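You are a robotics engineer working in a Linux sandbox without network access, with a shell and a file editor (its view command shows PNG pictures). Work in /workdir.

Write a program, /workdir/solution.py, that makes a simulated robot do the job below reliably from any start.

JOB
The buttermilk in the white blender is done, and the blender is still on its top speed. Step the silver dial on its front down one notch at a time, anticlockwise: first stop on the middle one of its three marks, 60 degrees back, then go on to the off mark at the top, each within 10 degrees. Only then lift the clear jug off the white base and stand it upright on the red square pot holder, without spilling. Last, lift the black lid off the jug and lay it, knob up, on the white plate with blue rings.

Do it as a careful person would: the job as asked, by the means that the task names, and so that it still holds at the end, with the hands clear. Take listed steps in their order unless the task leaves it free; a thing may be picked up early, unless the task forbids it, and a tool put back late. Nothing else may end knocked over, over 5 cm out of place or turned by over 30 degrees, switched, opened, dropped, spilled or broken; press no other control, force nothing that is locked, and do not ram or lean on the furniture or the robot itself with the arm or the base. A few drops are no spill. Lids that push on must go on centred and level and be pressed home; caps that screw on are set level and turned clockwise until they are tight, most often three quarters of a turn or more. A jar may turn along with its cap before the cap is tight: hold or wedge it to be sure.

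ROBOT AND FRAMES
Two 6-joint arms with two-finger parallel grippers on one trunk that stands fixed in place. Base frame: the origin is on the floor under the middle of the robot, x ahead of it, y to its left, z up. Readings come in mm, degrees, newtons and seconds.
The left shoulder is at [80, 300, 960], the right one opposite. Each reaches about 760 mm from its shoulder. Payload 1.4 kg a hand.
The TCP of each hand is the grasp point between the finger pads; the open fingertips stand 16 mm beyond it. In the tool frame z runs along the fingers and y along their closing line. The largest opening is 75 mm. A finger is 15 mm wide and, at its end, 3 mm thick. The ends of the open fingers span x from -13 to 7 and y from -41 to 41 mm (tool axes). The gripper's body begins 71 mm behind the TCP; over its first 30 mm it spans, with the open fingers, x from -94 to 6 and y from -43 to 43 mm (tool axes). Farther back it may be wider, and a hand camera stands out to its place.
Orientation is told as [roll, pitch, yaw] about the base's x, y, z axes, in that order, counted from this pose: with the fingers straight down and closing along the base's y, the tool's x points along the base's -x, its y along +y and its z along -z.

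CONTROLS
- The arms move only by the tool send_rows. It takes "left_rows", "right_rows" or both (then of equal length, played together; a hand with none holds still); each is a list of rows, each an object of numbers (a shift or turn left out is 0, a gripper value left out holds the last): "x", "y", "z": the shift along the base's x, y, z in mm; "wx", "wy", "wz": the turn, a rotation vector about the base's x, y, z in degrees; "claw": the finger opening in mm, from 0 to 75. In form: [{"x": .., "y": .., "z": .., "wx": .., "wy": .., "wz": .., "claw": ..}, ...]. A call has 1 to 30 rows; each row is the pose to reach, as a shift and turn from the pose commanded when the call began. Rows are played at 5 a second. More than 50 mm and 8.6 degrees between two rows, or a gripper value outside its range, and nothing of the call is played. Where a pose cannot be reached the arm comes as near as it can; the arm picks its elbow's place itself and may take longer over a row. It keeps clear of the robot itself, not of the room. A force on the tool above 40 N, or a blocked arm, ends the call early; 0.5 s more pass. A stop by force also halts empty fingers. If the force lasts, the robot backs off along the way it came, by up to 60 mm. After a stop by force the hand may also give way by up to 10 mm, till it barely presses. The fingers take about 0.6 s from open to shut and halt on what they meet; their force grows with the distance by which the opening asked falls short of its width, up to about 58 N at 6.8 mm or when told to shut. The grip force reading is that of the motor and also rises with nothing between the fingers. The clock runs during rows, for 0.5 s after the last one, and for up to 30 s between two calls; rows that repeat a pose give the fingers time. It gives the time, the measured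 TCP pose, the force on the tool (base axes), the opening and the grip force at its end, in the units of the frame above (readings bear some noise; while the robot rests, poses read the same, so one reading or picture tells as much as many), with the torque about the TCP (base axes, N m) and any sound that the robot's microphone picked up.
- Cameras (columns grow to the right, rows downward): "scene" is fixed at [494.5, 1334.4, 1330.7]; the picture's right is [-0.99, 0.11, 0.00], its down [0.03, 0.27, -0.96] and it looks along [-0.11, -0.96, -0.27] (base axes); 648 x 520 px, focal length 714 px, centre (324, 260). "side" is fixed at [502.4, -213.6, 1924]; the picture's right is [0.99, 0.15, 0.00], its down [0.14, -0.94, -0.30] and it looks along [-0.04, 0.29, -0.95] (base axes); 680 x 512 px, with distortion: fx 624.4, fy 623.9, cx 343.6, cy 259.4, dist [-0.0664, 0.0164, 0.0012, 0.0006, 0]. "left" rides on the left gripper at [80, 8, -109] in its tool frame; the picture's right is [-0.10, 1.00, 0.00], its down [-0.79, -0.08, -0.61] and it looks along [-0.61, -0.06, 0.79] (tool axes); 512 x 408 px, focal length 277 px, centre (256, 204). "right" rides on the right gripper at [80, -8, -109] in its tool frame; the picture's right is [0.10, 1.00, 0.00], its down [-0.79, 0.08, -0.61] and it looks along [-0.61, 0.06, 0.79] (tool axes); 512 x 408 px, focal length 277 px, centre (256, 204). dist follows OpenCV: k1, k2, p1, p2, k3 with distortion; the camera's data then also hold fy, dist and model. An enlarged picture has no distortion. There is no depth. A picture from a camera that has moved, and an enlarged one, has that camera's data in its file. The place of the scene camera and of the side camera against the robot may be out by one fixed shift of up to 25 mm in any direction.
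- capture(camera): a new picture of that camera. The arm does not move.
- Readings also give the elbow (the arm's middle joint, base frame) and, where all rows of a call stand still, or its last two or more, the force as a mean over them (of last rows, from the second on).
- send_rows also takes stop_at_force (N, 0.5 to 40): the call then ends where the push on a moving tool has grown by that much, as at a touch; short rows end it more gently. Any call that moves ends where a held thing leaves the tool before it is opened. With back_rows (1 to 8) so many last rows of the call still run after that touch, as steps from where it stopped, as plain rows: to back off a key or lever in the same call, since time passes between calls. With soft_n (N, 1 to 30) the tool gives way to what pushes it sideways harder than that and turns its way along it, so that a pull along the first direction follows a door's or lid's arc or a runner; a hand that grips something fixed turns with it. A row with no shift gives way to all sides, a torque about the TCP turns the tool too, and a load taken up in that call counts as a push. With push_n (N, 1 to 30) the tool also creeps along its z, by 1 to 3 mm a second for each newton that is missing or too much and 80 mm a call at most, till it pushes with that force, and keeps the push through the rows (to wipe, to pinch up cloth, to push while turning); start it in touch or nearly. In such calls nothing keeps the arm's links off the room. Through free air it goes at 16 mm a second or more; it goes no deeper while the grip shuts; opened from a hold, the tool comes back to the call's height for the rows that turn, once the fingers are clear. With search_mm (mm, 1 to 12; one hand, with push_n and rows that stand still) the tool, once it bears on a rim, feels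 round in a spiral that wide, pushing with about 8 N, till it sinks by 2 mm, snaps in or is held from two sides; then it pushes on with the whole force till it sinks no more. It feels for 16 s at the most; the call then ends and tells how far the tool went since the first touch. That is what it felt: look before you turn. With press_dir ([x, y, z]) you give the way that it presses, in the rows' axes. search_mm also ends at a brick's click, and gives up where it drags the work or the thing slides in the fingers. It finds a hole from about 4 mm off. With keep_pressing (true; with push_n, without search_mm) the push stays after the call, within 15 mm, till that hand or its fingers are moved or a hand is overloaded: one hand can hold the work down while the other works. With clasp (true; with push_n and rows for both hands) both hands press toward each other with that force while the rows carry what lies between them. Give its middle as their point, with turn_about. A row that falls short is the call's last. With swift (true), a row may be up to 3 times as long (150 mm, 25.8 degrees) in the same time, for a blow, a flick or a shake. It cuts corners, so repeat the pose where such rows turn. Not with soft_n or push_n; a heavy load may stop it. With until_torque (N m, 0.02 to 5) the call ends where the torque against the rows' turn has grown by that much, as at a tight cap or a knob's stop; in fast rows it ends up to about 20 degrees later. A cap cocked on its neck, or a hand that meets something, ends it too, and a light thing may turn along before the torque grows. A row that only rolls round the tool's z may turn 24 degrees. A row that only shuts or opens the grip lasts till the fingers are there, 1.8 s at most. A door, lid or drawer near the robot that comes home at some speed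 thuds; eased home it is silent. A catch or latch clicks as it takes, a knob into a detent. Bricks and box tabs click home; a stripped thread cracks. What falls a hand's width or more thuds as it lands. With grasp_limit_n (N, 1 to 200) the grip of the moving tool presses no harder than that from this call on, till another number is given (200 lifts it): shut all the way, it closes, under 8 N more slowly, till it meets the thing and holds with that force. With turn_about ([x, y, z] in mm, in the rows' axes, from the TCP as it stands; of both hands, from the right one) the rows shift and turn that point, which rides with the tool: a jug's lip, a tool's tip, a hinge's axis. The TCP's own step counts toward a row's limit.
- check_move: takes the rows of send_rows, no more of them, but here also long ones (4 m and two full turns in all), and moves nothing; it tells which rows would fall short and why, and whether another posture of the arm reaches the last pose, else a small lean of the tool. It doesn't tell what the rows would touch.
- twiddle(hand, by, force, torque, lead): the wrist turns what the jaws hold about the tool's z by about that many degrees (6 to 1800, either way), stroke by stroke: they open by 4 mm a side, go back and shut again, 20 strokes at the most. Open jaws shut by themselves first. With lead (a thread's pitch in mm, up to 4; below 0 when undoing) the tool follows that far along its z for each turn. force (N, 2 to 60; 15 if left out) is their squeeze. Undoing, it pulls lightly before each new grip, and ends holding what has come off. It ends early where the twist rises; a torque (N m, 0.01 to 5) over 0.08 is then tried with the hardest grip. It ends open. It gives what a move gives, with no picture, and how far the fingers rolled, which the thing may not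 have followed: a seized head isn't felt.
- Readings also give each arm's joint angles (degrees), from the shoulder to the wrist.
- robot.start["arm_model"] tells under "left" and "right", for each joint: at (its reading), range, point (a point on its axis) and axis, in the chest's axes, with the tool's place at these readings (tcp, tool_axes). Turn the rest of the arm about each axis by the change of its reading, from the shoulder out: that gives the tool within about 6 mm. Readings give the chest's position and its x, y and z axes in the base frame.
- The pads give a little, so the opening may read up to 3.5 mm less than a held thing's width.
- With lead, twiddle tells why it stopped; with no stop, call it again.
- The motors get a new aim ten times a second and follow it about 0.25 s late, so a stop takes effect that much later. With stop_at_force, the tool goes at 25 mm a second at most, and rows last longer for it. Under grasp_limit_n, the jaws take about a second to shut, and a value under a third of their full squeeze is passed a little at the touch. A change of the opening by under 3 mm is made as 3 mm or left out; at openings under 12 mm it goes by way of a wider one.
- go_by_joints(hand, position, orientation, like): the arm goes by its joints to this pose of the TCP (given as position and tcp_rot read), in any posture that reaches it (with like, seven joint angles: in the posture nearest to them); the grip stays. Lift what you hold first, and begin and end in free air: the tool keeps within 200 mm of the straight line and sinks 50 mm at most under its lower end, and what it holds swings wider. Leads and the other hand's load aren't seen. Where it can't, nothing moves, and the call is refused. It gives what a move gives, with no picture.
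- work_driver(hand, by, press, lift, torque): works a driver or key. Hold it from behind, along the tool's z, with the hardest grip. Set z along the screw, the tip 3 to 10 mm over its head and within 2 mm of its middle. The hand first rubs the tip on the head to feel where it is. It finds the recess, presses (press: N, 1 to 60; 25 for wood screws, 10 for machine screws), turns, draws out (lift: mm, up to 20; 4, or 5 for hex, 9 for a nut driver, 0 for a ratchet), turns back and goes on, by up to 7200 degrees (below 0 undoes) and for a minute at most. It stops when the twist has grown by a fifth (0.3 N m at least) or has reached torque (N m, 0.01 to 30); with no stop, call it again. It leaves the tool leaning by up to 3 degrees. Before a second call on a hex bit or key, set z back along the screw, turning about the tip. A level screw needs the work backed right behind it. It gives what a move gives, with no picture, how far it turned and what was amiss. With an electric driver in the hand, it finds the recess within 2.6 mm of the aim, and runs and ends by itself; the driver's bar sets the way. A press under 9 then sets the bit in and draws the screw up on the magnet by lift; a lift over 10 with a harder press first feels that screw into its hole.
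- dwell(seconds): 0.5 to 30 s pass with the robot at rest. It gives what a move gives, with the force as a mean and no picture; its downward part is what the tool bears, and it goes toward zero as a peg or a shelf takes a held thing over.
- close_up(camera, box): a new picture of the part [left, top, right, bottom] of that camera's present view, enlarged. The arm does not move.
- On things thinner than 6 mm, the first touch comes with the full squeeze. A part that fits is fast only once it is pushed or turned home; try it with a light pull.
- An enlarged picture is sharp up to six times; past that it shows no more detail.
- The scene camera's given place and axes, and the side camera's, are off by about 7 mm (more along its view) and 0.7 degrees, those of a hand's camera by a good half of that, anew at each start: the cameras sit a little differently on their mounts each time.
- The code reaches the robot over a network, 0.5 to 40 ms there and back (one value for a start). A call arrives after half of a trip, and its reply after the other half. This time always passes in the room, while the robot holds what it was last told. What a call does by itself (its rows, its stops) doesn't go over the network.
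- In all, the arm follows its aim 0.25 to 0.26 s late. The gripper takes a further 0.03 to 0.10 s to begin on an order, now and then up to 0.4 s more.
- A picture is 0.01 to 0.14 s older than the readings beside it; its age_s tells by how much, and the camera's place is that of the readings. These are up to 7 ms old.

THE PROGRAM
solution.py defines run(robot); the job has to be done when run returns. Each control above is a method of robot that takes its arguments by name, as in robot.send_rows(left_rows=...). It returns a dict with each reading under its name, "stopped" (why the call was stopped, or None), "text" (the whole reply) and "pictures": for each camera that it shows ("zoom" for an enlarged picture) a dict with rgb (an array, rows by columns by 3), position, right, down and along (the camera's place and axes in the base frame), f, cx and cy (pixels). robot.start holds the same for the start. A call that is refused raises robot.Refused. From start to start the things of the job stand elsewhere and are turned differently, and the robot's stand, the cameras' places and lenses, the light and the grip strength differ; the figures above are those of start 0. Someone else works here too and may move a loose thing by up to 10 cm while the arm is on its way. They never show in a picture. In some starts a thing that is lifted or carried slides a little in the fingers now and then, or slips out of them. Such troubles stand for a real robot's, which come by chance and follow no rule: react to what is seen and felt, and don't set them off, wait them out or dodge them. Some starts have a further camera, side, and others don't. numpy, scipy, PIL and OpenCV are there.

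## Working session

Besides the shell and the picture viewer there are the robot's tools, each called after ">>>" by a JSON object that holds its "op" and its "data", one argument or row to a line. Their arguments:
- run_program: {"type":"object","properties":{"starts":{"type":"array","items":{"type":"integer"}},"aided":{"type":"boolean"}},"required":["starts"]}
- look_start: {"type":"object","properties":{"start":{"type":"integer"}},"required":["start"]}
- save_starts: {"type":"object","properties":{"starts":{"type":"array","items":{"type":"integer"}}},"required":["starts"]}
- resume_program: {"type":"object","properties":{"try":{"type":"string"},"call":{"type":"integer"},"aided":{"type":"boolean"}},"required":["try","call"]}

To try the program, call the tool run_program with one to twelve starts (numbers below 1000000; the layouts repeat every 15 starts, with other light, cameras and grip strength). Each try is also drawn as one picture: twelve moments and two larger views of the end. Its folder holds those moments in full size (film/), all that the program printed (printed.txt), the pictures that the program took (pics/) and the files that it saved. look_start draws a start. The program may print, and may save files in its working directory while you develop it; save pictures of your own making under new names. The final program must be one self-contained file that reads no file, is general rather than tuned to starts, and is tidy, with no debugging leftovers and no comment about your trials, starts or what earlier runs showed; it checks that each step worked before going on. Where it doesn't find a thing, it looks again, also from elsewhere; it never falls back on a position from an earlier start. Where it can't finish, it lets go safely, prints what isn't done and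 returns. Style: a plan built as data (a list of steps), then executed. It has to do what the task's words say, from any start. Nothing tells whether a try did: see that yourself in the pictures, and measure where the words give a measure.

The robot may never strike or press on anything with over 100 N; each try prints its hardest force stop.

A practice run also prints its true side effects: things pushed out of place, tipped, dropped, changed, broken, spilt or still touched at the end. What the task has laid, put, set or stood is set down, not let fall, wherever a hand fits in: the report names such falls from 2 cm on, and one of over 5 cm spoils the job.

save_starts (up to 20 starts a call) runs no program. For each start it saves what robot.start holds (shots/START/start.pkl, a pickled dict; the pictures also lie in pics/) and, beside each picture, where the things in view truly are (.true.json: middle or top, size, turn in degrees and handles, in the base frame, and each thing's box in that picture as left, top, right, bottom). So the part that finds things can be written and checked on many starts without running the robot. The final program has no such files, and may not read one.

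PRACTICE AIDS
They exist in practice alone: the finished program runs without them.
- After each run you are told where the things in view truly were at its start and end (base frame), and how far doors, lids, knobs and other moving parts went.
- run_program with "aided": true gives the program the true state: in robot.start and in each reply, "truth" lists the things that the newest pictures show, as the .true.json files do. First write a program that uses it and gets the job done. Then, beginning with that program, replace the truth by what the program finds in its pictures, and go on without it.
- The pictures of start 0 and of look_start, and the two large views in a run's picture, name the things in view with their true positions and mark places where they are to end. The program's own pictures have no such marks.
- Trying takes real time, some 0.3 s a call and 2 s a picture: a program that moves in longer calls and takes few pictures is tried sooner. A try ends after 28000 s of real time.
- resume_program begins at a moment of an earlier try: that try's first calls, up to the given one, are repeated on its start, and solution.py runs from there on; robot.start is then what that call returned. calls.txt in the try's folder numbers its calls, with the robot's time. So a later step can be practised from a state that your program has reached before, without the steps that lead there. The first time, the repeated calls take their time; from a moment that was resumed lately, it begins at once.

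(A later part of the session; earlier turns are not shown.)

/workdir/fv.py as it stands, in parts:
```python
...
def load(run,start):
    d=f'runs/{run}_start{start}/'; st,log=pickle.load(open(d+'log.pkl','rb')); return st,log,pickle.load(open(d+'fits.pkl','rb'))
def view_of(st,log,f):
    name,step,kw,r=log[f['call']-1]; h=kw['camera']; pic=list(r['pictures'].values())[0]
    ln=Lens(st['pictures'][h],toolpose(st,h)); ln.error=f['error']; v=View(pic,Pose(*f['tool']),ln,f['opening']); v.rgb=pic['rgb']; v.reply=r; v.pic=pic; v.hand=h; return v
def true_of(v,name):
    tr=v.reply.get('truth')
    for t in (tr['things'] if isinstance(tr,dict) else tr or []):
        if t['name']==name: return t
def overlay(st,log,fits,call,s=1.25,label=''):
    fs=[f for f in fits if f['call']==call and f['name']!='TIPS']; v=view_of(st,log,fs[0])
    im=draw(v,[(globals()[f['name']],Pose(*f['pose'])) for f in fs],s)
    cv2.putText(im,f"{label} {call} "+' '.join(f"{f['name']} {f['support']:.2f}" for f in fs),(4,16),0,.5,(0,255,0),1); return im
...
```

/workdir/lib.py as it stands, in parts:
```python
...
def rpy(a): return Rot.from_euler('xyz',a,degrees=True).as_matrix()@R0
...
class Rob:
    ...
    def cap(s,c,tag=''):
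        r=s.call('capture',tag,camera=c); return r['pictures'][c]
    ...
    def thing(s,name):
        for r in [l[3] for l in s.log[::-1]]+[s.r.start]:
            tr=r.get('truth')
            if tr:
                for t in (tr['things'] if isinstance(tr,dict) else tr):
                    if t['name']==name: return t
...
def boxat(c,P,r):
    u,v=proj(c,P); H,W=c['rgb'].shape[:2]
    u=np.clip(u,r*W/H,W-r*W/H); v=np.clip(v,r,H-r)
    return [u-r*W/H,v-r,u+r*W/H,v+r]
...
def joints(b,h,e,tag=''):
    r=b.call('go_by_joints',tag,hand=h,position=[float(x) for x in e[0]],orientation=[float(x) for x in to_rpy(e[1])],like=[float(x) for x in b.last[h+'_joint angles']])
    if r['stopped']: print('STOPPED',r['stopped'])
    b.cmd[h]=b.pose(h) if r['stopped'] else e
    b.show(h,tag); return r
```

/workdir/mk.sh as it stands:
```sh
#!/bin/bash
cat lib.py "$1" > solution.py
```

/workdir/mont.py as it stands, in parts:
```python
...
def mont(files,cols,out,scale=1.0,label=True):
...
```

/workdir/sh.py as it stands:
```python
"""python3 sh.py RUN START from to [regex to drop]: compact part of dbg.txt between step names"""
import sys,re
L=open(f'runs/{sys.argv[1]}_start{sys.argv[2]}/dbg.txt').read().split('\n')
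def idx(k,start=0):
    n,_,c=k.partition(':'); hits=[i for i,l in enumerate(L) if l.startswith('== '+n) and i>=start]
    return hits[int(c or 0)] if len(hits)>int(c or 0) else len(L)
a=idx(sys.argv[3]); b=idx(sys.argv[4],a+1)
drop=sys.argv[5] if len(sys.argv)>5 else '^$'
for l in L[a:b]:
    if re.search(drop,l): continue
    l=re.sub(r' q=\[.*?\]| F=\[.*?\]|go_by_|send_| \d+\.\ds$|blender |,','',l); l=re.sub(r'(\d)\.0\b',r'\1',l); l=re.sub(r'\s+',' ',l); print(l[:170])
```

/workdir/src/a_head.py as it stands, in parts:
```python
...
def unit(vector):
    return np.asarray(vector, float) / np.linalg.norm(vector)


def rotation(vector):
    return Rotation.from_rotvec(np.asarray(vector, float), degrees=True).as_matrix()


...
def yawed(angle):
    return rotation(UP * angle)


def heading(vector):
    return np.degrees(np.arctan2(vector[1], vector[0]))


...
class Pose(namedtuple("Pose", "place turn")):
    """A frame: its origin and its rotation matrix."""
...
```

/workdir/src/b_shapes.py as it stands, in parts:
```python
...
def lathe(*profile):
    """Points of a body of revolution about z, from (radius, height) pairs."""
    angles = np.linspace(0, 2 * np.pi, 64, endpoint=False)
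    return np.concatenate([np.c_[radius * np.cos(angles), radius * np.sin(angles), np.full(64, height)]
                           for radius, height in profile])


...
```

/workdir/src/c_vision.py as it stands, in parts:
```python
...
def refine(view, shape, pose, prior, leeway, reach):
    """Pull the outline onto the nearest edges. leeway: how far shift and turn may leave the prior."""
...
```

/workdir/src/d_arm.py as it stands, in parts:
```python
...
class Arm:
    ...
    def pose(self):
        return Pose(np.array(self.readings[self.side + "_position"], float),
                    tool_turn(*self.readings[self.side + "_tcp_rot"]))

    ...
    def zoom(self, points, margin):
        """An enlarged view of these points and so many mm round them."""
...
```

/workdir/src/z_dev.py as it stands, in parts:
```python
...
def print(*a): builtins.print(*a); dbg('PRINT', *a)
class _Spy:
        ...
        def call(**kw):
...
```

```bash
cd /workdir && cat > acc.py <<'E'
"""python3 acc.py RUN starts: watcher's offsets against the truth"""
from fv import *
np.set_printoptions(suppress=True,precision=1,linewidth=200)
def axis(t):
    a=np.radians(t['yaw']); return np.array(t['centre'][:2])-25*np.array([np.cos(a),np.sin(a)])
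for s in sys.argv[2].split(','):
    st,log,fits=load(sys.argv[1],s)
    for cargo,mark,tc,tm in (('COLLAR','POT_HOLDER','blender jug','pot holder'),('BARE_LID','PLATE','blender lid','dinner plate')):
        for f in fits:
            if f['name']!=cargo: continue
            g=[x for x in fits if x['call']==f['call'] and x['name']==mark]
            if not g: print(s,f['call'],cargo,round(f['support'],2)); continue
            v=view_of(st,log,f); P=Pose(*g[0]['pose']); F=Pose(P.place,rotation(np.degrees(np.cross(UP,P.turn[:,2]))))
            off=F.own(f['pose'][0]); a,b=true_of(v,tc),true_of(v,tm)
            if a is None or b is None: continue
            xy=axis(a) if cargo=='COLLAR' else np.array(a['centre'][:2])
            z=a['centre'][2]-(102.5 if cargo=='COLLAR' else 19.5)-800
            tr=np.r_[xy-b['centre'][:2],z]
            e=off-tr
            print(s,f['call'],f['stage'][:9],cargo,f"{f['support']:.2f} {g[0]['support']:.2f}",'true',tr,'err',e,'err in mark',(yawed(-b['yaw'])@e)[:2],'tilt',a['tilt'],'myaw',b['yaw'])
E
python3 acc.py 019 20,21,22,23,32,34; python3 fv.py 019 20,21,22,23,32,34 COLLAR:-1 3 1.0
```

```text
20 86 set_down COLLAR 0.91 0.99 true [-30.   -3.7 136.5] err [15.7 -8.1 -4.8] err in mark [ 8.1 15.7] tilt 1 myaw -90.0
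20 92 set_down COLLAR 0.88 0.98 true [-16.6   6.5  75.5] err [ 21.7 -10.4 -10.9] err in mark [10.4 21.7] tilt 1 myaw -90.0
20 109 set_down COLLAR 0.94 1.00 true [-18.1   8.6  11.5] err [17.2 -2.4 -5. ] err in mark [ 2.4 17.2] tilt 1 myaw -90.0
20 115 check_pla COLLAR 0.88 1.00 true [-18.6  12.5  10.5] err [17.7 -6.3 -2.5] err in mark [ 6.3 17.7] tilt 1 myaw -90.0
20 151 set_down BARE_LID 0.74 1.00 true [-5.  -2.  30.5] err [ -0.5 -14.4   6.1] err in mark [ -1.8 -14.3] tilt 3 myaw 5.0
20 154 set_down BARE_LID 0.81 1.00 true [-5.  11.  22.5] err [ -1.2 -14.1   6.3] err in mark [ -2.5 -14. ] tilt 2 myaw 5.0
20 167 set_down BARE_LID 0.77 1.00 true [12.  20.   6.5] err [ -1.3 -18.2   6. ] err in mark [ -2.9 -18. ] tilt 3 myaw 5.0
20 172 check_pla BARE_LID 0.92 1.00 true [11.  17.   4.5] err [ -2.2 -26.1   9.2] err in mark [ -4.5 -25.8] tilt 1 myaw 5.0
21 88 set_down COLLAR 0.90 0.96 true [-10.5  -6.9 123.5] err [12.7  4.9 -7.4] err in mark [12.7  4.9] tilt 1 myaw 0.0
21 93 set_down COLLAR 0.97 0.97 true [-10.   -5.7  79.5] err [ 14.1   3.6 -11.1] err in mark [14.1  3.6] tilt 2 myaw 0.0
21 111 set_down COLLAR 0.92 0.97 true [-16.5  -4.9  11.5] err [13.2 10.8 -4.8] err in mark [13.2 10.8] tilt 4 myaw 0.0
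21 117 check_pla COLLAR 0.91 0.96 true [-12.5  -1.9  10.5] err [ 8.4  8.4 -4.2] err in mark [8.6 8.3] tilt 1 myaw 1.0
21 149 set_down BARE_LID 0.57 1.00 true [11.  34.  29.5] err [ -1.  -11.    5.4] err in mark [ -1. -11.] tilt 1 myaw 0.0
21 152 set_down BARE_LID 0.75 1.00 true [ 3.  12.  23.5] err [ -0.5 -10.8   4.8] err in mark [ -0.5 -10.8] tilt 0 myaw 0.0
21 166 set_down BARE_LID 0.83 1.00 true [ 9.  11.   3.5] err [-0.1 -9.6  4.2] err in mark [-0.1 -9.6] tilt 0 myaw 0.0
21 171 check_pla BARE_LID 0.92 1.00 true [10.  11.   3.5] err [ -0.5 -20.6   7.3] err in mark [ -0.5 -20.6] tilt 0 myaw 0.0
22 87 set_down COLLAR 0.80 0.99 true [-13.4  16.9 130.5] err [  8.  -14.   -2.3] err in mark [-8.7 13.6] tilt 1 myaw 177.0
22 93 set_down COLLAR 0.84 0.98 true [-9.4 18.9 73.5] err [ 15.5 -23.  -10.5] err in mark [-16.6  22.2] tilt 1 myaw 177.0
22 110 set_down COLLAR 0.91 1.00 true [-13.   15.8  12.5] err [ 9.1 -9.7 -2.1] err in mark [-9.8  9. ] tilt 3 myaw 176.0
22 116 check_pla COLLAR 0.91 1.00 true [-4.8 19.9 10.5] err [  3.4 -15.5  -2.7] err in mark [-4.2 15.3] tilt 1 myaw 177.0
23 83 set_down COLLAR 0.88 0.97 true [-22.9  -1.  125.5] err [  8.5 -12.5  -8.6] err in mark [12.5  8.5] tilt 6 myaw -90.0
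23 88 set_down COLLAR 0.81 1.00 true [-9.9 12.  78.5] err [ 13.  -15.  -14.6] err in mark [15. 13.] tilt 7 myaw -90.0
23 106 set_down COLLAR 0.93 1.00 true [-10.9  12.   12.5] err [11.9 -4.6 -8.2] err in mark [ 4.8 11.8] tilt 4 myaw -89.0
23 112 check_pla COLLAR 0.95 1.00 true [-16.8  18.   10.5] err [19.8 -8.  -4.5] err in mark [ 8.4 19.7] tilt 1 myaw -89.0
23 151 set_down BARE_LID 0.81 1.00 true [ -8.  -11.   32.5] err [  0.3 -13.    6. ] err in mark [  0.1 -13. ] tilt 2 myaw 1.0
23 154 set_down BARE_LID 0.82 1.00 true [-4.  12.  23.5] err [  0.1 -13.9   5.5] err in mark [ -0.2 -13.9] tilt 2 myaw 1.0
23 167 set_down BARE_LID 0.82 0.90 true [ 8.  18.   4.5] err [  0.6 -21.7   8.3] err in mark [  0.6 -21.7] tilt 2 myaw 0.0
23 172 check_pla BARE_LID 0.91 1.00 true [ 8.  17.   3.5] err [  1.1 -25.   10.1] err in mark [  1.1 -25. ] tilt 1 myaw 0.0
32 82 set_down COLLAR 0.84 0.93 true [  4.    0.8 130.5] err [  3.2 -10.3  -7.2] err in mark [-10.4  -2.8] tilt 2 myaw 92.0
32 87 set_down COLLAR 0.88 0.97 true [-2.   8.8 82.5] err [-0.8 -7.2 -4.6] err in mark [-7.2  1.1] tilt 2 myaw 92.0
32 104 set_down COLLAR 0.94 0.97 true [-1.   9.8 13.5] err [ 2.2 -5.  -6.1] err in mark [-5.1 -2.1] tilt 3 myaw 92.0
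32 110 check_pla COLLAR 0.96 0.97 true [5.4 6.9 9.5] err [-4.5 -3.1 -5.2] err in mark [-2.9  4.6] tilt 1 myaw 92.0
32 146 set_down BARE_LID 0.66 0.91 true [-4.  10.  34.5] err [ -1.8 -10.9   5.2] err in mark [-11.    1.6] tilt 2 myaw 89.0
32 161 set_down BARE_LID 0.79 0.84 true [ 7.  12.   4.5] err [ -2.5 -14.8   6. ] err in mark [-14.9   2.3] tilt 1 myaw 89.0
32 166 check_pla BARE_LID 0.87 1.00 true [ 5.  13.   3.5] err [ -3.  -20.5   7.6] err in mark [-20.5   2.7] tilt 0 myaw 89.0
34 82 set_down COLLAR 0.91 0.97 true [ -0.7  13.8 124.5] err [  7.9 -19.   -5.3] err in mark [-11.1  17.3] tilt 0 myaw 170.0
34 87 set_down COLLAR 0.94 0.98 true [-3.3 17.9 77.5] err [  8.2 -19.7  -6.8] err in mark [-11.5  18. ] tilt 1 myaw 170.0
34 104 set_down COLLAR 0.98 0.99 true [-10.7  19.8  13.5] err [  8.7 -15.6  -6.1] err in mark [-11.3  13.9] tilt 2 myaw 170.0
34 110 check_pla COLLAR 0.94 0.99 true [-4.3 21.9 10.5] err [  2.5 -18.6  -4.5] err in mark [-5.7 17.9] tilt 1 myaw 170.0
34 144 set_down BARE_LID 0.82 0.89 true [10.   6.  33.5] err [-2.3 -9.5  5. ] err in mark [ 9.5 -2.3] tilt 1 myaw -90.0
34 147 set_down BARE_LID 0.87 0.89 true [ 2.   9.  25.5] err [-1.5 -8.9  4.8] err in mark [ 8.9 -1.5] tilt 2 myaw -90.0
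34 161 set_down BARE_LID 0.77 0.89 true [11.   9.   4.5] err [-0.5 -8.2  4.3] err in mark [ 8.2 -0.5] tilt 1 myaw -90.0
34 166 check_pla BARE_LID 0.92 0.88 true [9.  9.  3.5] err [-1.2 -7.3  3.9] err in mark [ 7.3 -1.2] tilt 0 myaw -90.0
```

View /workdir/v/a.png

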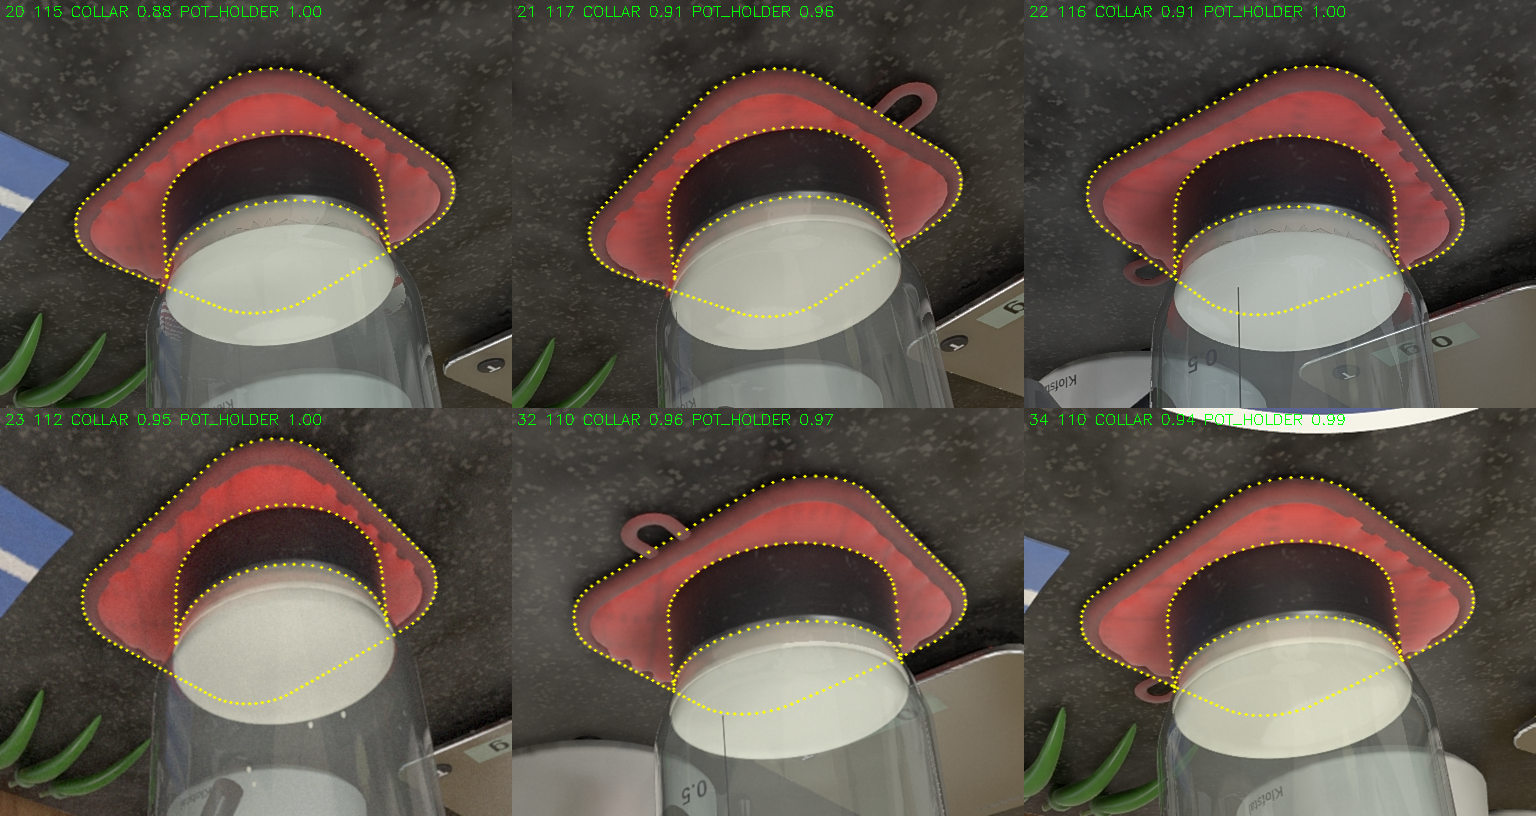

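```bash
cd /workdir && cat > cal.py <<'E'
from fv import *
np.set_printoptions(suppress=True,precision=1,linewidth=200)
def axis(t):
    a=np.radians(t['yaw']); return np.array(t['centre'][:2])-25*np.array([np.cos(a),np.sin(a)])
D={'COLLAR':[],'BARE_LID':[]}
for s in '20,21,22,23,32,34'.split(','):
    st,log,fits=load('019',s)
    for cargo,mark,tc,tm in (('COLLAR','POT_HOLDER','blender jug','pot holder'),('BARE_LID','PLATE','blender lid','dinner plate')):
        for f in fits:
            g=[x for x in fits if x['call']==f['call'] and x['name']==mark]
            if f['name']!=cargo or not g: continue
            v=view_of(st,log,f); a,b=true_of(v,tc),true_of(v,tm)
            P=Pose(*g[0]['pose']); F=Pose(P.place,rotation(np.degrees(np.cross(UP,P.turn[:,2]))))
            xy=axis(a) if cargo=='COLLAR' else np.array(a['centre'][:2])
            tr=np.r_[xy-b['centre'][:2],a['centre'][2]-(102.5 if cargo=='COLLAR' else 19.5)-800]
            if cargo=='COLLAR': tr+=yawed(b['yaw'])@[0,9,0]
            D[cargo].append((v,f,F,tr,s))
def test(name,shape,label,sway=(4,4,0)):
    E=[];S=[]
    for v,f,F,tr,s in D[name]:
        g=Pose(*f['guesses'][0]); r=refine(v,shape,Pose(*f['pose']),g,np.r_[f['spread'],sway],5.2)
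        e=F.own(r.pose.place)-tr; E.append(yawed(-heading(F.place-v.eye))@e); S.append(r.support)
    print(label,'mean',np.mean(E,0),'sd',np.std(E,0),'max',np.abs(E).max(0),'support %.2f %.2f'%(np.mean(S),np.min(S)))
if __name__=='__main__':
  for r in (49.5,50,50.5,51):
    for h in (31,33): test('COLLAR',[Part(np.array([[r,0,0],[r,0,h]]),-1,kind='band')],f'collar {r} {h}')
  for r in (72,73,74):
    for sk in (62,63.5):
      test('BARE_LID',[Part(lathe((r,13),(r,22),(r-3,25),(25,28)),-1),LID[1],Part(lathe((sk,0),(sk+1,12)),-1)],f'lid {r} {sk}')
E
python3 cal.py; python3 fv.py 019 20,23,34 BARE_LID:0,BARE_LID:-1 3 1.0
```

```text
collar 49.5 31 mean [-1.9  0.5  0.1] sd [2.7 4.3 2.6] max [ 8.2 10.1  5. ] support 0.89 0.73
collar 49.5 33 mean [0.4 0.5 0.2] sd [3.7 4.1 4.2] max [ 8.6 10.  12.2] support 0.89 0.78
collar 50 31 mean [ 1.7  0.5 -2. ] sd [2.7 4.4 2.5] max [ 7.8 10.2  7.5] support 0.89 0.75
collar 50 33 mean [ 3.8  0.5 -1.8] sd [3.4 4.2 3.7] max [10.1 10.2 13.1] support 0.89 0.76
collar 50.5 31 mean [ 5.3  0.5 -4. ] sd [2.7 4.4 2.4] max [10.8 10.3  9.4] support 0.89 0.69
collar 50.5 33 mean [ 7.1  0.5 -3.8] sd [3.  4.3 2.8] max [11.5 10.3 11.4] support 0.89 0.77
collar 51 31 mean [ 9.2  0.5 -6.1] sd [2.6 4.5 2.2] max [13.7 10.3 11.3] support 0.89 0.68
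collar 51 33 mean [10.3  0.5 -5.8] sd [3.  4.5 2.3] max [15.  10.5 11.1] support 0.89 0.78
lid 72 62 mean [-14.9  -0.4   6.3] sd [5.8 0.4 1.8] max [27.4  1.3 11.3] support 0.80 0.56
lid 72 63.5 mean [-14.6  -0.5   6.4] sd [5.7 0.5 1.9] max [26.7  1.4 11.3] support 0.79 0.53
lid 73 62 mean [-8.3 -0.5  2.7] sd [6.2 0.5 2. ] max [20.7  1.6  7.7] support 0.79 0.57
lid 73 63.5 mean [-8.2 -0.5  3. ] sd [6.  0.5 2. ] max [21.   1.5  8.1] support 0.79 0.56
lid 74 62 mean [-1.8 -0.6 -0.8] sd [6.6 0.5 2.2] max [13.4  1.8  3.8] support 0.79 0.58
lid 74 63.5 mean [-1.8 -0.6 -0.4] sd [6.6 0.5 2.2] max [14.2  1.8  4.4] support 0.79 0.56
```

View /workdir/v/a.png

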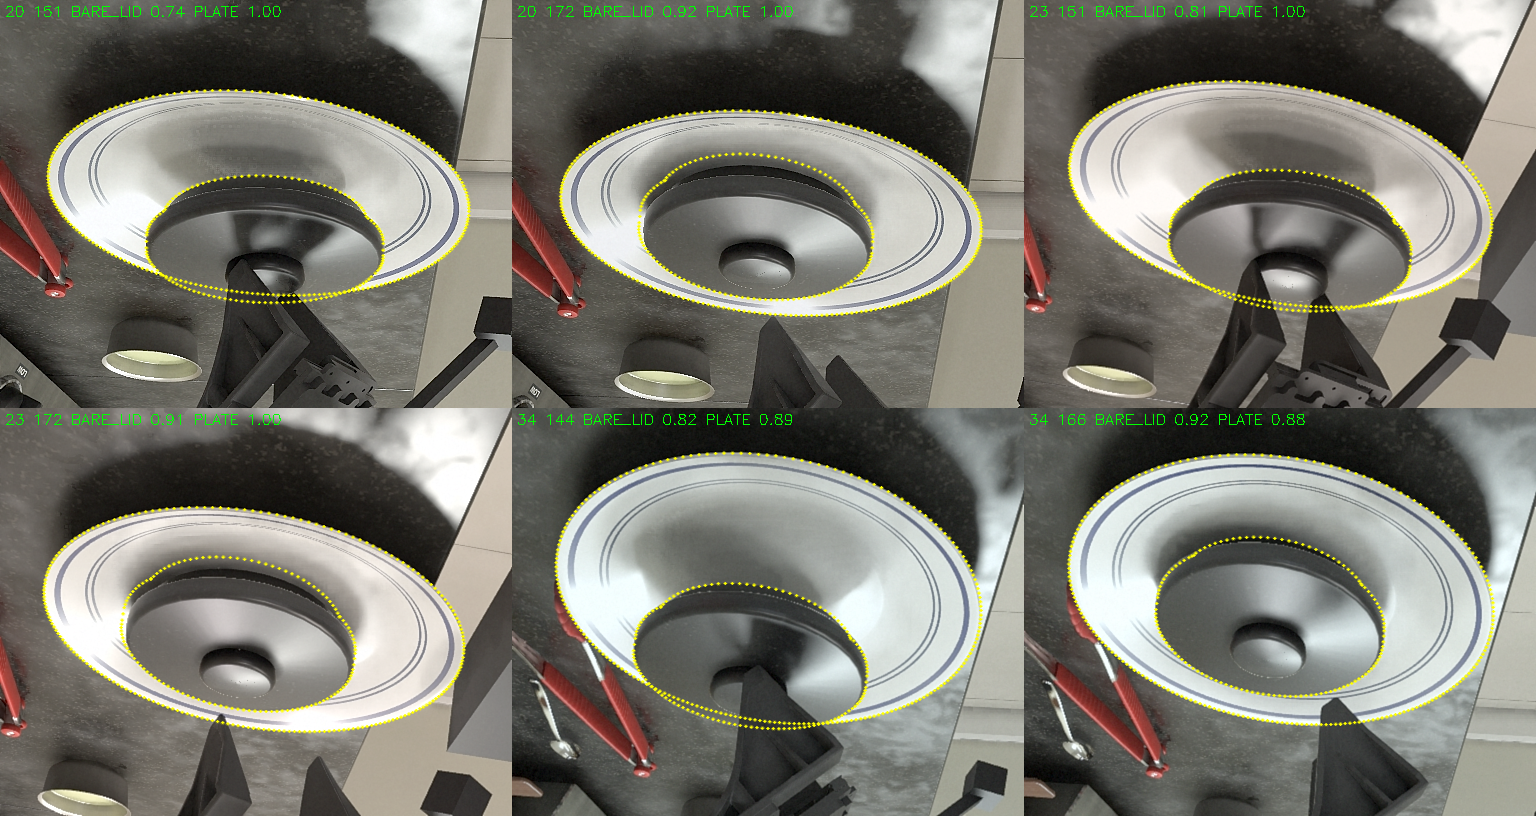

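```bash
cd /workdir && python3 sh.py 019 23 lift release 'TRUE (blender lid|pot|mixer|dinner)|aim|capture|fit|close_up' | cut -c1-125 | awk 'NR<=75' | sed 's/joints right //; s/ g=[0-9.]*//' ; for s in 20 21 22 23 32 34; do python3 sh.py 019 $s lift set_down 'TRUE (blender lid|pot|mixer|dinner)|aim|capture' | sed -n 2,3p | tr '\n' ' '; echo; done
```

```text
== lift
 TRUE jug [671 -35 1053] tilt 0 yaw -89 z [950 1155] [[671 -118 1077]]
 in hand 0.68 handle at [-4.1 1.9 -0.2] turned [-2. 2. 4.1]
[50] t=73.2 p=[690.3 -119.9 1048.8] r=[10.6 -82.5 -11.5] w=17.2 foot=[682.5 -11.5 935.8]
[51] t=73.9 p=[691.1 -120.5 1050.6] r=[15.8 -82.7 -16.4] w=17.2 foot=[683.5 -10.9 938.7]
 TRUE jug [671 -36 1053] tilt 0 yaw -89 z [950 1155] [[672 -119 1077]]
 in hand 0.71 handle at [-4.1 2.4 -0.4] turned [-2.7 2. 3.9]
[53] t=75.1 p=[690.6 -121 1053.5] r=[12.1 -81.2 -12.7] w=17.2 foot=[679.8 -11.7 941.6]
[54] t=75.9 p=[694.6 -113.6 1102.9] r=[54.1 -82.1 -53.5] w=35.2 foot=[689.7 4.1 999.4]
[55] t=77.4 dwell 
 TRUE jug [673 -36 1084] tilt 7 yaw -91 z [971 1198] [[674 -120 1106]]
 in hand 0.46 handle at [13.7 -0. -5.5] turned [ 1. 8.3 -1.3]
[57] t=78.5 p=[690.3 -121.9 1101.9] r=[15 -80.9 -15.4] w=16.8 foot=[678.9 -11.6 991. ]
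[58] t=79.7 p=[677 -107.4 1099.4] r=[12.5 -80.6 -11.5] w=16.8 foot=[662.1 1.9 988. ]
 TRUE jug [655 -23 1087] tilt 9 yaw -90 z [974 1200] [[660 -107 1110]]
 in hand 0.47 handle at [12.8 0.6 -4.8] turned [ 0.2 7.5 -0.9]
[60] t=81 p=[660.5 -92.4 1102.9] r=[13.1 -80.8 -10.4] w=16.8 foot=[642.8 16.5 991.5]
[61] t=81.7 p=[644.6 -77 1101.6] r=[11.3 -80.5 -6.8] w=16.7 foot=[622.8 30.8 989.9]
 TRUE jug [620 7 1087] tilt 8 yaw -89 z [976 1198] [[625 -76 1111]]
 in hand 0.48 handle at [15.3 0.7 -5.4] turned [ 1.4 4.5 -1.5]
[63] t=82.9 p=[628.9 -62.1 1103.4] r=[11.1 -80.6 -4.8] w=16.6 foot=[603.9 44.9 991.6]
[64] t=83.7 p=[612.4 -45.5 1101.6] r=[10.1 -80.5 -1.8] w=16.6 foot=[583.4 60.3 989.5]
 TRUE jug [582 38 1087] tilt 8 yaw -85 z [976 1198] [[593 -44 1111]]
 in hand 0.47 handle at [15.3 0.3 -7.2] turned [ 0.6 5. -1.8]
[66] t=84.8 p=[596.4 -29.9 1102.5] r=[9.6 -80.4 0.5] w=16.6 foot=[563.9 74.7 990.3]
[67] t=85.6 p=[580.7 -14.5 1103.5] r=[10.5 -80.7 1.4] w=16.6 foot=[545.5 89.4 991.4]
 TRUE jug [545 68 1089] tilt 8 yaw -81 z [978 1200] [[561 -14 1113]]
 in hand 0.43 handle at [14.8 -0.3 -7.3] turned [ 0.5 5.7 -3. ]
[69] t=86.7 p=[564.2 1.8 1102.5] r=[10.1 -80.6 3.7] w=16.6 foot=[525.4 104.3 990.4]
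[70] t=87.5 p=[547.5 18.1 1104.7] r=[10 -80.7 5.6] w=16.6 foot=[505.7 119.3 992.5]
 TRUE jug [507 98 1090] tilt 8 yaw -77 z [979 1201] [[528 18 1115]]
 in hand 0.47 handle at [15.1 0.3 -6.8] turned [ 0.5 4.8 -2.3]
[72] t=88.7 p=[532 34.9 1104.8] r=[10.5 -80.8 7.1] w=16.6 foot=[486.9 134.8 992.7]
[73] t=89.4 p=[515.4 50.3 1104.3] r=[9.6 -80.7 9.5] w=16.6 foot=[467.5 148.7 991.9]
 TRUE jug [469 129 1090] tilt 8 yaw -74 z [978 1201] [[495 51 1114]]
 in hand 0.46 handle at [15.4 0.6 -7.4] turned [ 1. 5. -2.1]
== set_down
 TRUE jug [469 129 1089] tilt 8 yaw -74 z [978 1201] [[495 51 1114]]
[76] t=90.9 p=[513.5 49.6 1087.5] r=[9.5 -80.7 9.7] w=16.6 foot=[465.4 147.8 975.1]
[77] t=91.7 p=[512.2 48.3 1075.3] r=[12.2 -81.2 7.1] w=16.6 foot=[464.9 147.4 963.4]
 TRUE jug [466 127 1061] tilt 7 yaw -74 z [951 1172] [[492 48 1086]]
 in hand 0.48 handle at [15.6 0.1 -7.4] turned [ 1.3 5.3 -3.1]
[79] t=92.8 p=[511.3 46.5 1064.5] r=[16.1 -81.9 3.2] w=16.6 foot=[465.3 146.9 953.2]
[80] t=93.6 p=[510.8 47.1 1041.5] r=[13.9 -81.6 5.4] w=16.6 foot=[464.2 146.8 929.8]
 TRUE jug [464 125 1028] tilt 6 yaw -74 z [918 1138] [[490 46 1052]]
 in hand 0.46 handle at [15.7 -0.3 -7.5] turned [ 1.3 5.4 -3.4]
[82] t=95.1 dwell 
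 TRUE jug [464 125 1028] tilt 6 yaw -74 z [918 1138] [[490 46 1052]]
[84] t=96.6 p=[517.8 53.5 1019] r=[14.6 -81.7 4.7] w=16.6 foot=[471.4 153.5 907.4]
[85] t=97.4 p=[524.1 60.2 994.1] r=[13.7 -81.6 5.5] w=16.6 foot=[477.7 160. 882.4]
 TRUE jug [477 138 981] tilt 7 yaw -74 z [871 1091] [[503 59 1005]]
 in hand 0.49 handle at [15.3 0.1 -6.8] turned [ 1.5 4.7 -3.4]
[87] t=98.8 dwell 
 TRUE jug [477 138 981] tilt 7 yaw -74 z [871 1091] [[503 59 1005]]
[89] t=100.4 p=[522.7 61.8 994.4] r=[14 -81.7 5.4] w=16.6 foot=[476.2 161.5 882.7]
[90] t=101.1 p=[522.7 62.6 990.2] r=[16.7 -82.1 2.8] w=16.6 foot=[476.7 163. 878.9]
 TRUE jug [478 139 977] tilt 6 yaw -74 z [867 1087] [[503 60 1001]]
 in hand 0.47 handle at [15. -0.2 -7.1] turned [ 1.2 4.9 -4. ]
[92] t=102.2 p=[522.9 62.9 980] r=[15.8 -82 3.7] w=16.6 foot=[476.8 163.1 868.5]
[93] t=103 p=[522.9 63.2 971.5] r=[16.2 -82 3.3] w=16.6 foot=[476.8 163.5 860.1]
 TRUE jug [478 139 958] tilt 6 yaw -74 z [848 1069] [[504 60 982]]
 in hand 0.56 handle at [8.2 0.2 9. ] turned [ 1.6 -5.1 -1.8]
[95] t=104.1 p=[523 63.5 962.4] r=[16 -82 3.4] w=16.6 foot=[477. 163.8 851. ]
[96] t=104.8 p=[522.8 63.3 953.2] r=[15.6 -82 3.8] w=16.6 foot=[476.8 163.5 841.7]
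 TRUE jug [478 140 940] tilt 6 yaw -74 z [830 1050] [[504 60 964]]
 in hand 0.53 handle at [ 6.3 2.9 21.2] turned [0.6 0.4 6.7]
[98] t=105.8 p=[522.6 63.2 944.8] r=[16.3 -82.1 3.2] w=16.6 foot=[476.6 163.5 833.4]
[99] t=106.5 p=[523 63.4 935.7] r=[16.2 -82.1 3.3] w=16.6 foot=[477. 163.7 824.3]
 TRUE jug [478 140 923] tilt 6 yaw -74 z [813 1033] [[504 61 947]]
 in hand 0.54 handle at [ 6. 2.8 21.5] turned [0.3 0.9 4.9]
[101] t=107.6 p=[524 63.9 929.3] r=[18.1 -82.3 1.4] w=16.6 foot=[478.4 164.7 818.2]
[102] t=108.4 p=[524.6 65.4 927.6] r=[24.7 -83.2 -5.2] w=16.6 foot=[480.9 167.8 817.2]
 TRUE jug [480 142 916] tilt 5 yaw -74 z [806 1026] [[506 62 938]]
 in hand 0.54 handle at [ 5.9 3. 21.7] turned [0.2 0.7 5. ]
[104] t=109.5 p=[526.1 67.3 925.6] r=[34.9 -84 -15.3] w=16.6 foot=[484.3 171.6 816.2]
 TRUE jug [721 -84 1053] tilt 0 yaw -89 z [950 1155] [[722 -167 1077]]  in hand 0.56 handle at [-1.2 1.6 0. ] turned [-0.7 0.4 2.9] 
 TRUE jug [676 -86 1053] tilt 0 yaw -85 z [950 1155] [[684 -169 1077]]  in hand 0.71 handle at [7.9 6.4 3.7] turned [-2.2 0.5 5. ] 
 TRUE jug [672 -86 1053] tilt 0 yaw -87 z [950 1155] [[676 -169 1077]]  in hand 0.61 handle at [ 3.3 2.7 -1.2] turned [0.6 1.4 5.1] 
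 TRUE jug [671 -35 1053] tilt 0 yaw -89 z [950 1155] [[671 -118 1077]]  in hand 0.68 handle at [-4.1 1.9 -0.2] turned [-2. 2. 4.1] 
 TRUE jug [730 -85 1053] tilt 0 yaw -82 z [950 1155] [[741 -168 1077]]  in hand 0.73 handle at [ 1.3 7.9 12.6] turned [-2.1 -1.1 2.8] 
 TRUE jug [728 -137 1053] tilt 0 yaw -83 z [950 1155] [[738 -219 1077]]  in hand 0.71 handle at [6.9 3.9 8.2] turned [-4.4 2.8 3.9] 
```

```bash
cd /workdir && for s in 20 23 21 32 34; do echo "-- $s"; python3 sh.py 019 $s take_jug lift 'TRUE|aim|capture|TIPS|BLENDER|==' | sed 's/rows right //; s/ t=[0-9.]*//' | cut -c1-110; done; python3 fv.py 019 20,32,34 HANDLED_JUG 3 1.0; cp v/a.png v/b.png; python3 - <<'P'
from fv import *
ims=[]
for s in ('20','32','34'):
    st,log,fits=load('019',s)
    c=[f['call'] for f in fits if f['name']=='HANDLED_JUG']
    ims+=[overlay(st,log,fits,k,1,s) for k in c]
    k=[i for i,l in enumerate(log) if l[1]=='lift' and l[0]=='capture'][0]
    ims.append(cv2.cvtColor((255*(log[k][3]['pictures']['right']['rgb']/255.)**.75).astype(np.uint8),cv2.COLOR_RGB2BGR))
mont(ims,3,'v/a.png',1)
P
```

```text
-- 20
[41] p=[583.6 -166.7 1064] r=[-11.3 -67.7 12.2] w=45.8 g=0
 fit HANDLED_JUG 0.94 at [723. -65.6 930.4] moved [ -2.8 -14. -11.3] rot [-2.9 1.8 0.1]
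[43] p=[655.8 -169.6 1059.4] r=[-15.8 -82.9 16.2] w=45.8 g=0
[44] p=[661.1 -168.6 1049.4] r=[-22.2 -82.4 22.1] w=45.8 g=0.1
[45] p=[662.3 -167.5 1053.2] r=[-25.9 -83 26] w=45.8 g=0
[46] p=[662.3 -168.6 1054.3] r=[-26 -83.3 26] w=45.8 g=0.1
 fit HANDLED_JUG 0.83 at [726. -64.7 931.8] moved [3. 0.9 1.4] rot [-3.3 2.1 0.5]
[48] p=[733.6 -164.5 1051.9] r=[-23.4 -82.4 23.3] w=45.8 g=0.1
[49] p=[735.3 -165.4 1052.3] r=[-25 -82.3 25.2] w=45.8 g=0.1
[50] p=[735.4 -165.5 1052.2] r=[-24.3 -82.2 24.8] w=45.8 g=0
[51] p=[735.4 -165.7 1052.2] r=[-24.3 -82.2 24.9] w=45.8 g=0.1
[52] p=[735.7 -167 1052.4] r=[-23.3 -82.6 23.9] w=16.6 g=51.3
-- 23
[39] p=[539.1 -129.4 1063.6] r=[-6 -66.8 5.1] w=47 g=0
 fit HANDLED_JUG 0.94 at [676.4 -15.3 929.1] moved [-5.4 -1.7 -7.1] rot [-0.4 2.8 -1.3]
[41] p=[610.6 -120.8 1054.1] r=[4.8 -82.3 -5.9] w=47 g=0
[42] p=[613.9 -120.5 1044.6] r=[-3.7 -81.9 2.6] w=47 g=0.1
 fit HANDLED_JUG 0.82 at [680.2 -13.4 931.1] moved [3.7 1.8 2. ] rot [-0.7 3.2 -0.7]
[44] p=[688.5 -120.2 1048.1] r=[-3 -82.7 2] w=47 g=0.1
[45] p=[689.8 -120.8 1046.9] r=[-6 -82.1 5.4] w=47 g=0
[46] p=[689.6 -119.9 1046.7] r=[-6.4 -82 5.7] w=47 g=0
[47] p=[689.7 -120.1 1046.7] r=[-5.8 -82 5.1] w=47 g=0.1
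[48] p=[689.6 -119.4 1046.3] r=[1.2 -82 -2] w=17.2 g=55.6
-- 21
[43] p=[514.1 -180.1 1071.6] r=[8.7 -72 -7.7] w=45.5 g=0
 fit HANDLED_JUG 0.94 at [673.9 -52.3 979.9] moved [10. 0.4 14.9] rot [ 2.1 -4.2 -0.7]
[45] p=[593.2 -164.4 1084.7] r=[56.8 -87.3 -57] w=45.5 g=0
[46] p=[597.7 -162.7 1082.5] r=[69.6 -87.5 -69.9] w=45.5 g=0
[47] p=[599.4 -164.4 1085.1] r=[80.3 -87.9 -81.3] w=45.5 g=0.1
[48] p=[599.2 -163.4 1085.3] r=[80.7 -87.9 -81.7] w=45.5 g=0.1
 fit HANDLED_JUG 0.89 at [675.8 -54. 974.7] moved [ 1.9 -1.7 -5.2] rot [ 1.6 -4.1 -0.4]
[50] p=[669.7 -166.2 1089.2] r=[64.1 -88.1 -64.9] w=45.5 g=0
[51] p=[671 -166.5 1088.7] r=[73.1 -88.1 -73.7] w=45.5 g=0
[52] p=[672.4 -165.3 1089.2] r=[89.4 -88.1 -89.8] w=45.5 g=0.1
[53] p=[672.4 -165.2 1088.9] r=[88.9 -88.1 -89.3] w=45.5 g=0.2
[54] p=[671.6 -165.6 1086.2] r=[64.7 -88.3 -65.2] w=17.8 g=57.7
-- 32
[41] p=[579.9 -185.3 1060.8] r=[3.8 -68.4 -3.1] w=46 g=0.1
 fit HANDLED_JUG 0.93 at [724.5 -55.2 955. ] moved [-0.8 5.4 7.7] rot [ 2.2 -0. -0.3]
[43] p=[654 -169.6 1067.8] r=[28.8 -84.3 -28.9] w=46 g=0.1
[44] p=[657.5 -167.9 1064.5] r=[26.1 -84.4 -26.2] w=46 g=0
 fit HANDLED_JUG 0.87 at [727. -54.5 953.9] moved [ 2.5 0.7 -1.2] rot [1.7 0.2 0.2]
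[46] p=[732.2 -167.2 1070.3] r=[26.2 -85.6 -27.1] w=45.8 g=0
[47] p=[733 -166.1 1070.4] r=[21.8 -85 -21.5] w=45.8 g=0
[48] p=[733.3 -165.6 1070.1] r=[24.8 -85.3 -24.6] w=45.8 g=0.1
[49] p=[733.5 -165.4 1070.2] r=[24.8 -85.4 -24.1] w=45.8 g=0
[50] p=[733.8 -167.4 1067.5] r=[20.9 -85.4 -20.6] w=17.8 g=53.9
-- 34
[41] p=[559.3 -239.9 1065.8] r=[16.3 -70.1 -18.2] w=45.5 g=0
 fit HANDLED_JUG 0.95 at [ 728.3 -104.9 980.7] moved [13.5 11.9 16.8] rot [ 5.8 -2.3 -3.5]
[43] p=[645.2 -221.7 1081.3] r=[64 -82.6 -67.1] w=45.5 g=0.1
[44] p=[651.5 -218.7 1080.8] r=[66 -83.7 -69.4] w=45.5 g=0
 fit HANDLED_JUG 0.91 at [730.4 -95.4 977.6] moved [ 2.1 9.5 -3. ] rot [ 5.7 -2.1 -3.3]
[46] p=[724.7 -216.1 1085.9] r=[72.5 -83.7 -76.1] w=45.5 g=0
[47] p=[724.5 -216 1085.3] r=[67.8 -83.6 -71.2] w=45.5 g=0.2
[48] p=[724.5 -215.2 1085.1] r=[67.7 -83.6 -70.8] w=45.5 g=0
[49] p=[724.7 -214.9 1084.9] r=[67.8 -83.7 -70.9] w=45.5 g=0
[50] p=[725.5 -213.1 1081.5] r=[65.8 -83.6 -68.6] w=17.8 g=60.1
```

View /workdir/v/a.png

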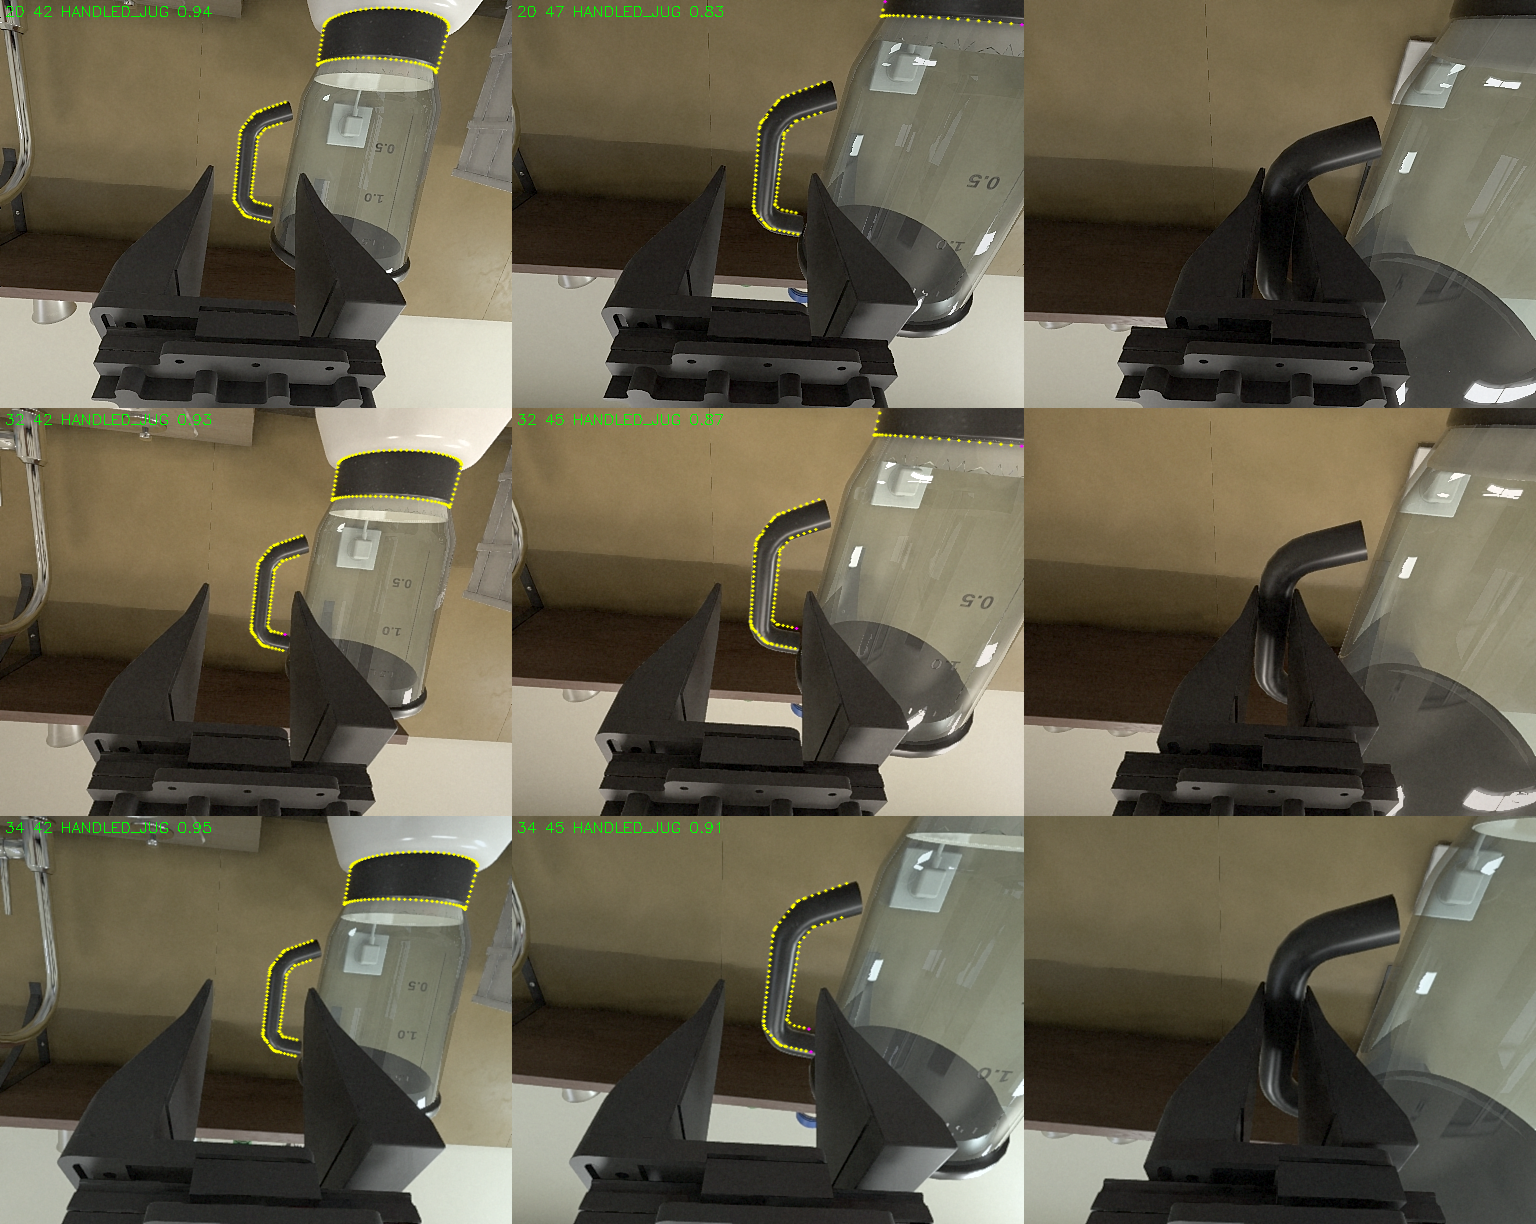

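```bash
cd /workdir && cat > e17.py <<'E'
def run(robot):
    b=Rob(robot); h='right'; b.show=lambda *a:None
    p,R=b.pose(h)
    for cam in ('scene','side'):
        try:
            c=b.cap(cam); print(cam,c['position']); b.zoom(cam,boxat(c,p+[-20,30,45],70))
        except Exception as e: print(cam,e)
    # left camera from above and from the side
    def facing(eye,pt):
        s=np.array(pt,float)-eye; pitch=np.degrees(np.arcsin(unit(s)[2]))+75
        R=rpy([0,-pitch,np.degrees(np.arctan2(s[1],s[0]))]); return np.array(eye)-R@[80,8,-109],R
    for eye in ([520,130,1290],[640,200,1180]):
        try:
            joints(b,'left',facing(eye,p+[-20,20,60])); b.call('dwell',seconds=.5); c=b.cap('left'); b.zoom('left',boxat(c,p+[-20,20,60],80))
        except Exception as e: print(e)
    print(b.thing('blender jug'))
E
./mk.sh e17.py
```

```text
(no output)
```

>>> {"op": "resume_program", "data": {
  "try": "019_start32",
  "call": 49,
  "aided": true
}}

```text
start 32: the program ran to its end; ended at 72 s after 6 calls; force stops 0; side effects: mixer lid is still touched; picture: runs/022_start32/film.png
truly, at the start (base frame, mm): mixer grinder speed dial middle [627.0, -60.0, 885.0], turned to 120.0 degrees (shut 0.0, open 120.0); blender jug middle [720.0, -85.0, 1053.0], turned -90.0 degrees; pot holder middle [620.0, 142.0, 806.0], turned 92.0 degrees; blender lid middle [720.0, -60.0, 1162.0], turned -90.0 degrees; dinner plate middle [384.0, 348.0, 812.0], turned 89.0 degrees; tongs middle [565.0, 425.0, 815.0], turned -87.0 degrees; chilli middle [500.0, -100.0, 810.0], turned -80.0 degrees; chilli middle [535.0, -100.0, 810.0], turned -88.0 degrees; chilli middle [570.0, -100.0, 810.0], turned -96.0 degrees; dish cloth middle [353.0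, -3.0, 801.0], its own corners [[274.0, 82.0, 801.0], [269.0, -77.0, 801.0], [428.0, -84.0, 801.0], [433.0, 75.0, 801.0]], 100% lying open; oil spoon middle [615.0, 500.0, 807.0], turned 82.0 degrees; top right drawers drawer middle [491.0, 50.0, 688.0], slid to 0.0 (shut 0.0, open 475.0); cinnamon jar middle [735.0, 305.0, 923.0], turned 180.0 degrees; lid middle [735.0, 305.0, 957.0], turned 180.0 degrees; paprika jar middle [740.0, 305.0, 1045.0], turned 180.0 degrees; lid middle [740.0, 305.0, 1079.0], turned 180.0 degrees
truly, at the end (base frame, mm): mixer grinder speed dial middle [627.0, -60.0, 885.0], turned to 0.1 degrees (shut 0.0, open 120.0); blender jug middle [730.0, -86.0, 1053.0], turned -82.0 degrees; pot holder middle [620.0, 142.0, 806.0], turned 92.0 degrees; blender lid middle [729.0, -59.0, 1162.0], turned -81.0 degrees; dinner plate middle [384.0, 348.0, 812.0], turned 89.0 degrees; mixer grinder middle [720.0, -60.0, 875.0], turned -90.0 degrees; chilli middle [570.0, -100.0, 810.0], turned -96.0 degrees; chilli middle [535.0, -100.0, 810.0], turned -88.0 degrees; mixer grinder cord middle [928.0, 18.0, 872.0]; chilli middle [500.0, -100.0, 810.0], turned -80.0 degrees; kitchen scale tare button middle [744.0, 90.0, 819.0], slid to -0.0 (shut 0.0, open 2.0); tongs middle [565.0, 425.0, 815.0], turned -87.0 degrees; mixer grinder plug middle [1038.0, 50.0, 1030.0], turned -90.0 degrees; plug middle [972.0, -371.0, 876.0], turned -90.0 degrees; dish cloth middle [353.0, -3.0, 801.0], its own corners [[274.0, 82.0, 801.0], [269.0, -77.0, 801.0], [428.0, -84.0, 801.0], [433.0, 75.0, 801.0]], 100% lying open; paprika jar middle [740.0, 305.0, 1045.0], turned 180.0 degrees
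truly, parts that move: mixer grinder speed dial turns from 0 (shut) to 120 (open) degrees: 120 at the start, 0.1 to 120 on the way, 0.1 at the end; top right drawers drawer slides from 0 (shut) to 475 (open) mm: 0 at the start, 0 to 0 on the way, 0 at the end; kitchen scale tare button slides from 0 (shut) to 2 (open) mm: -0 at the start, -0 to -0 on the way, -0 at the end
```

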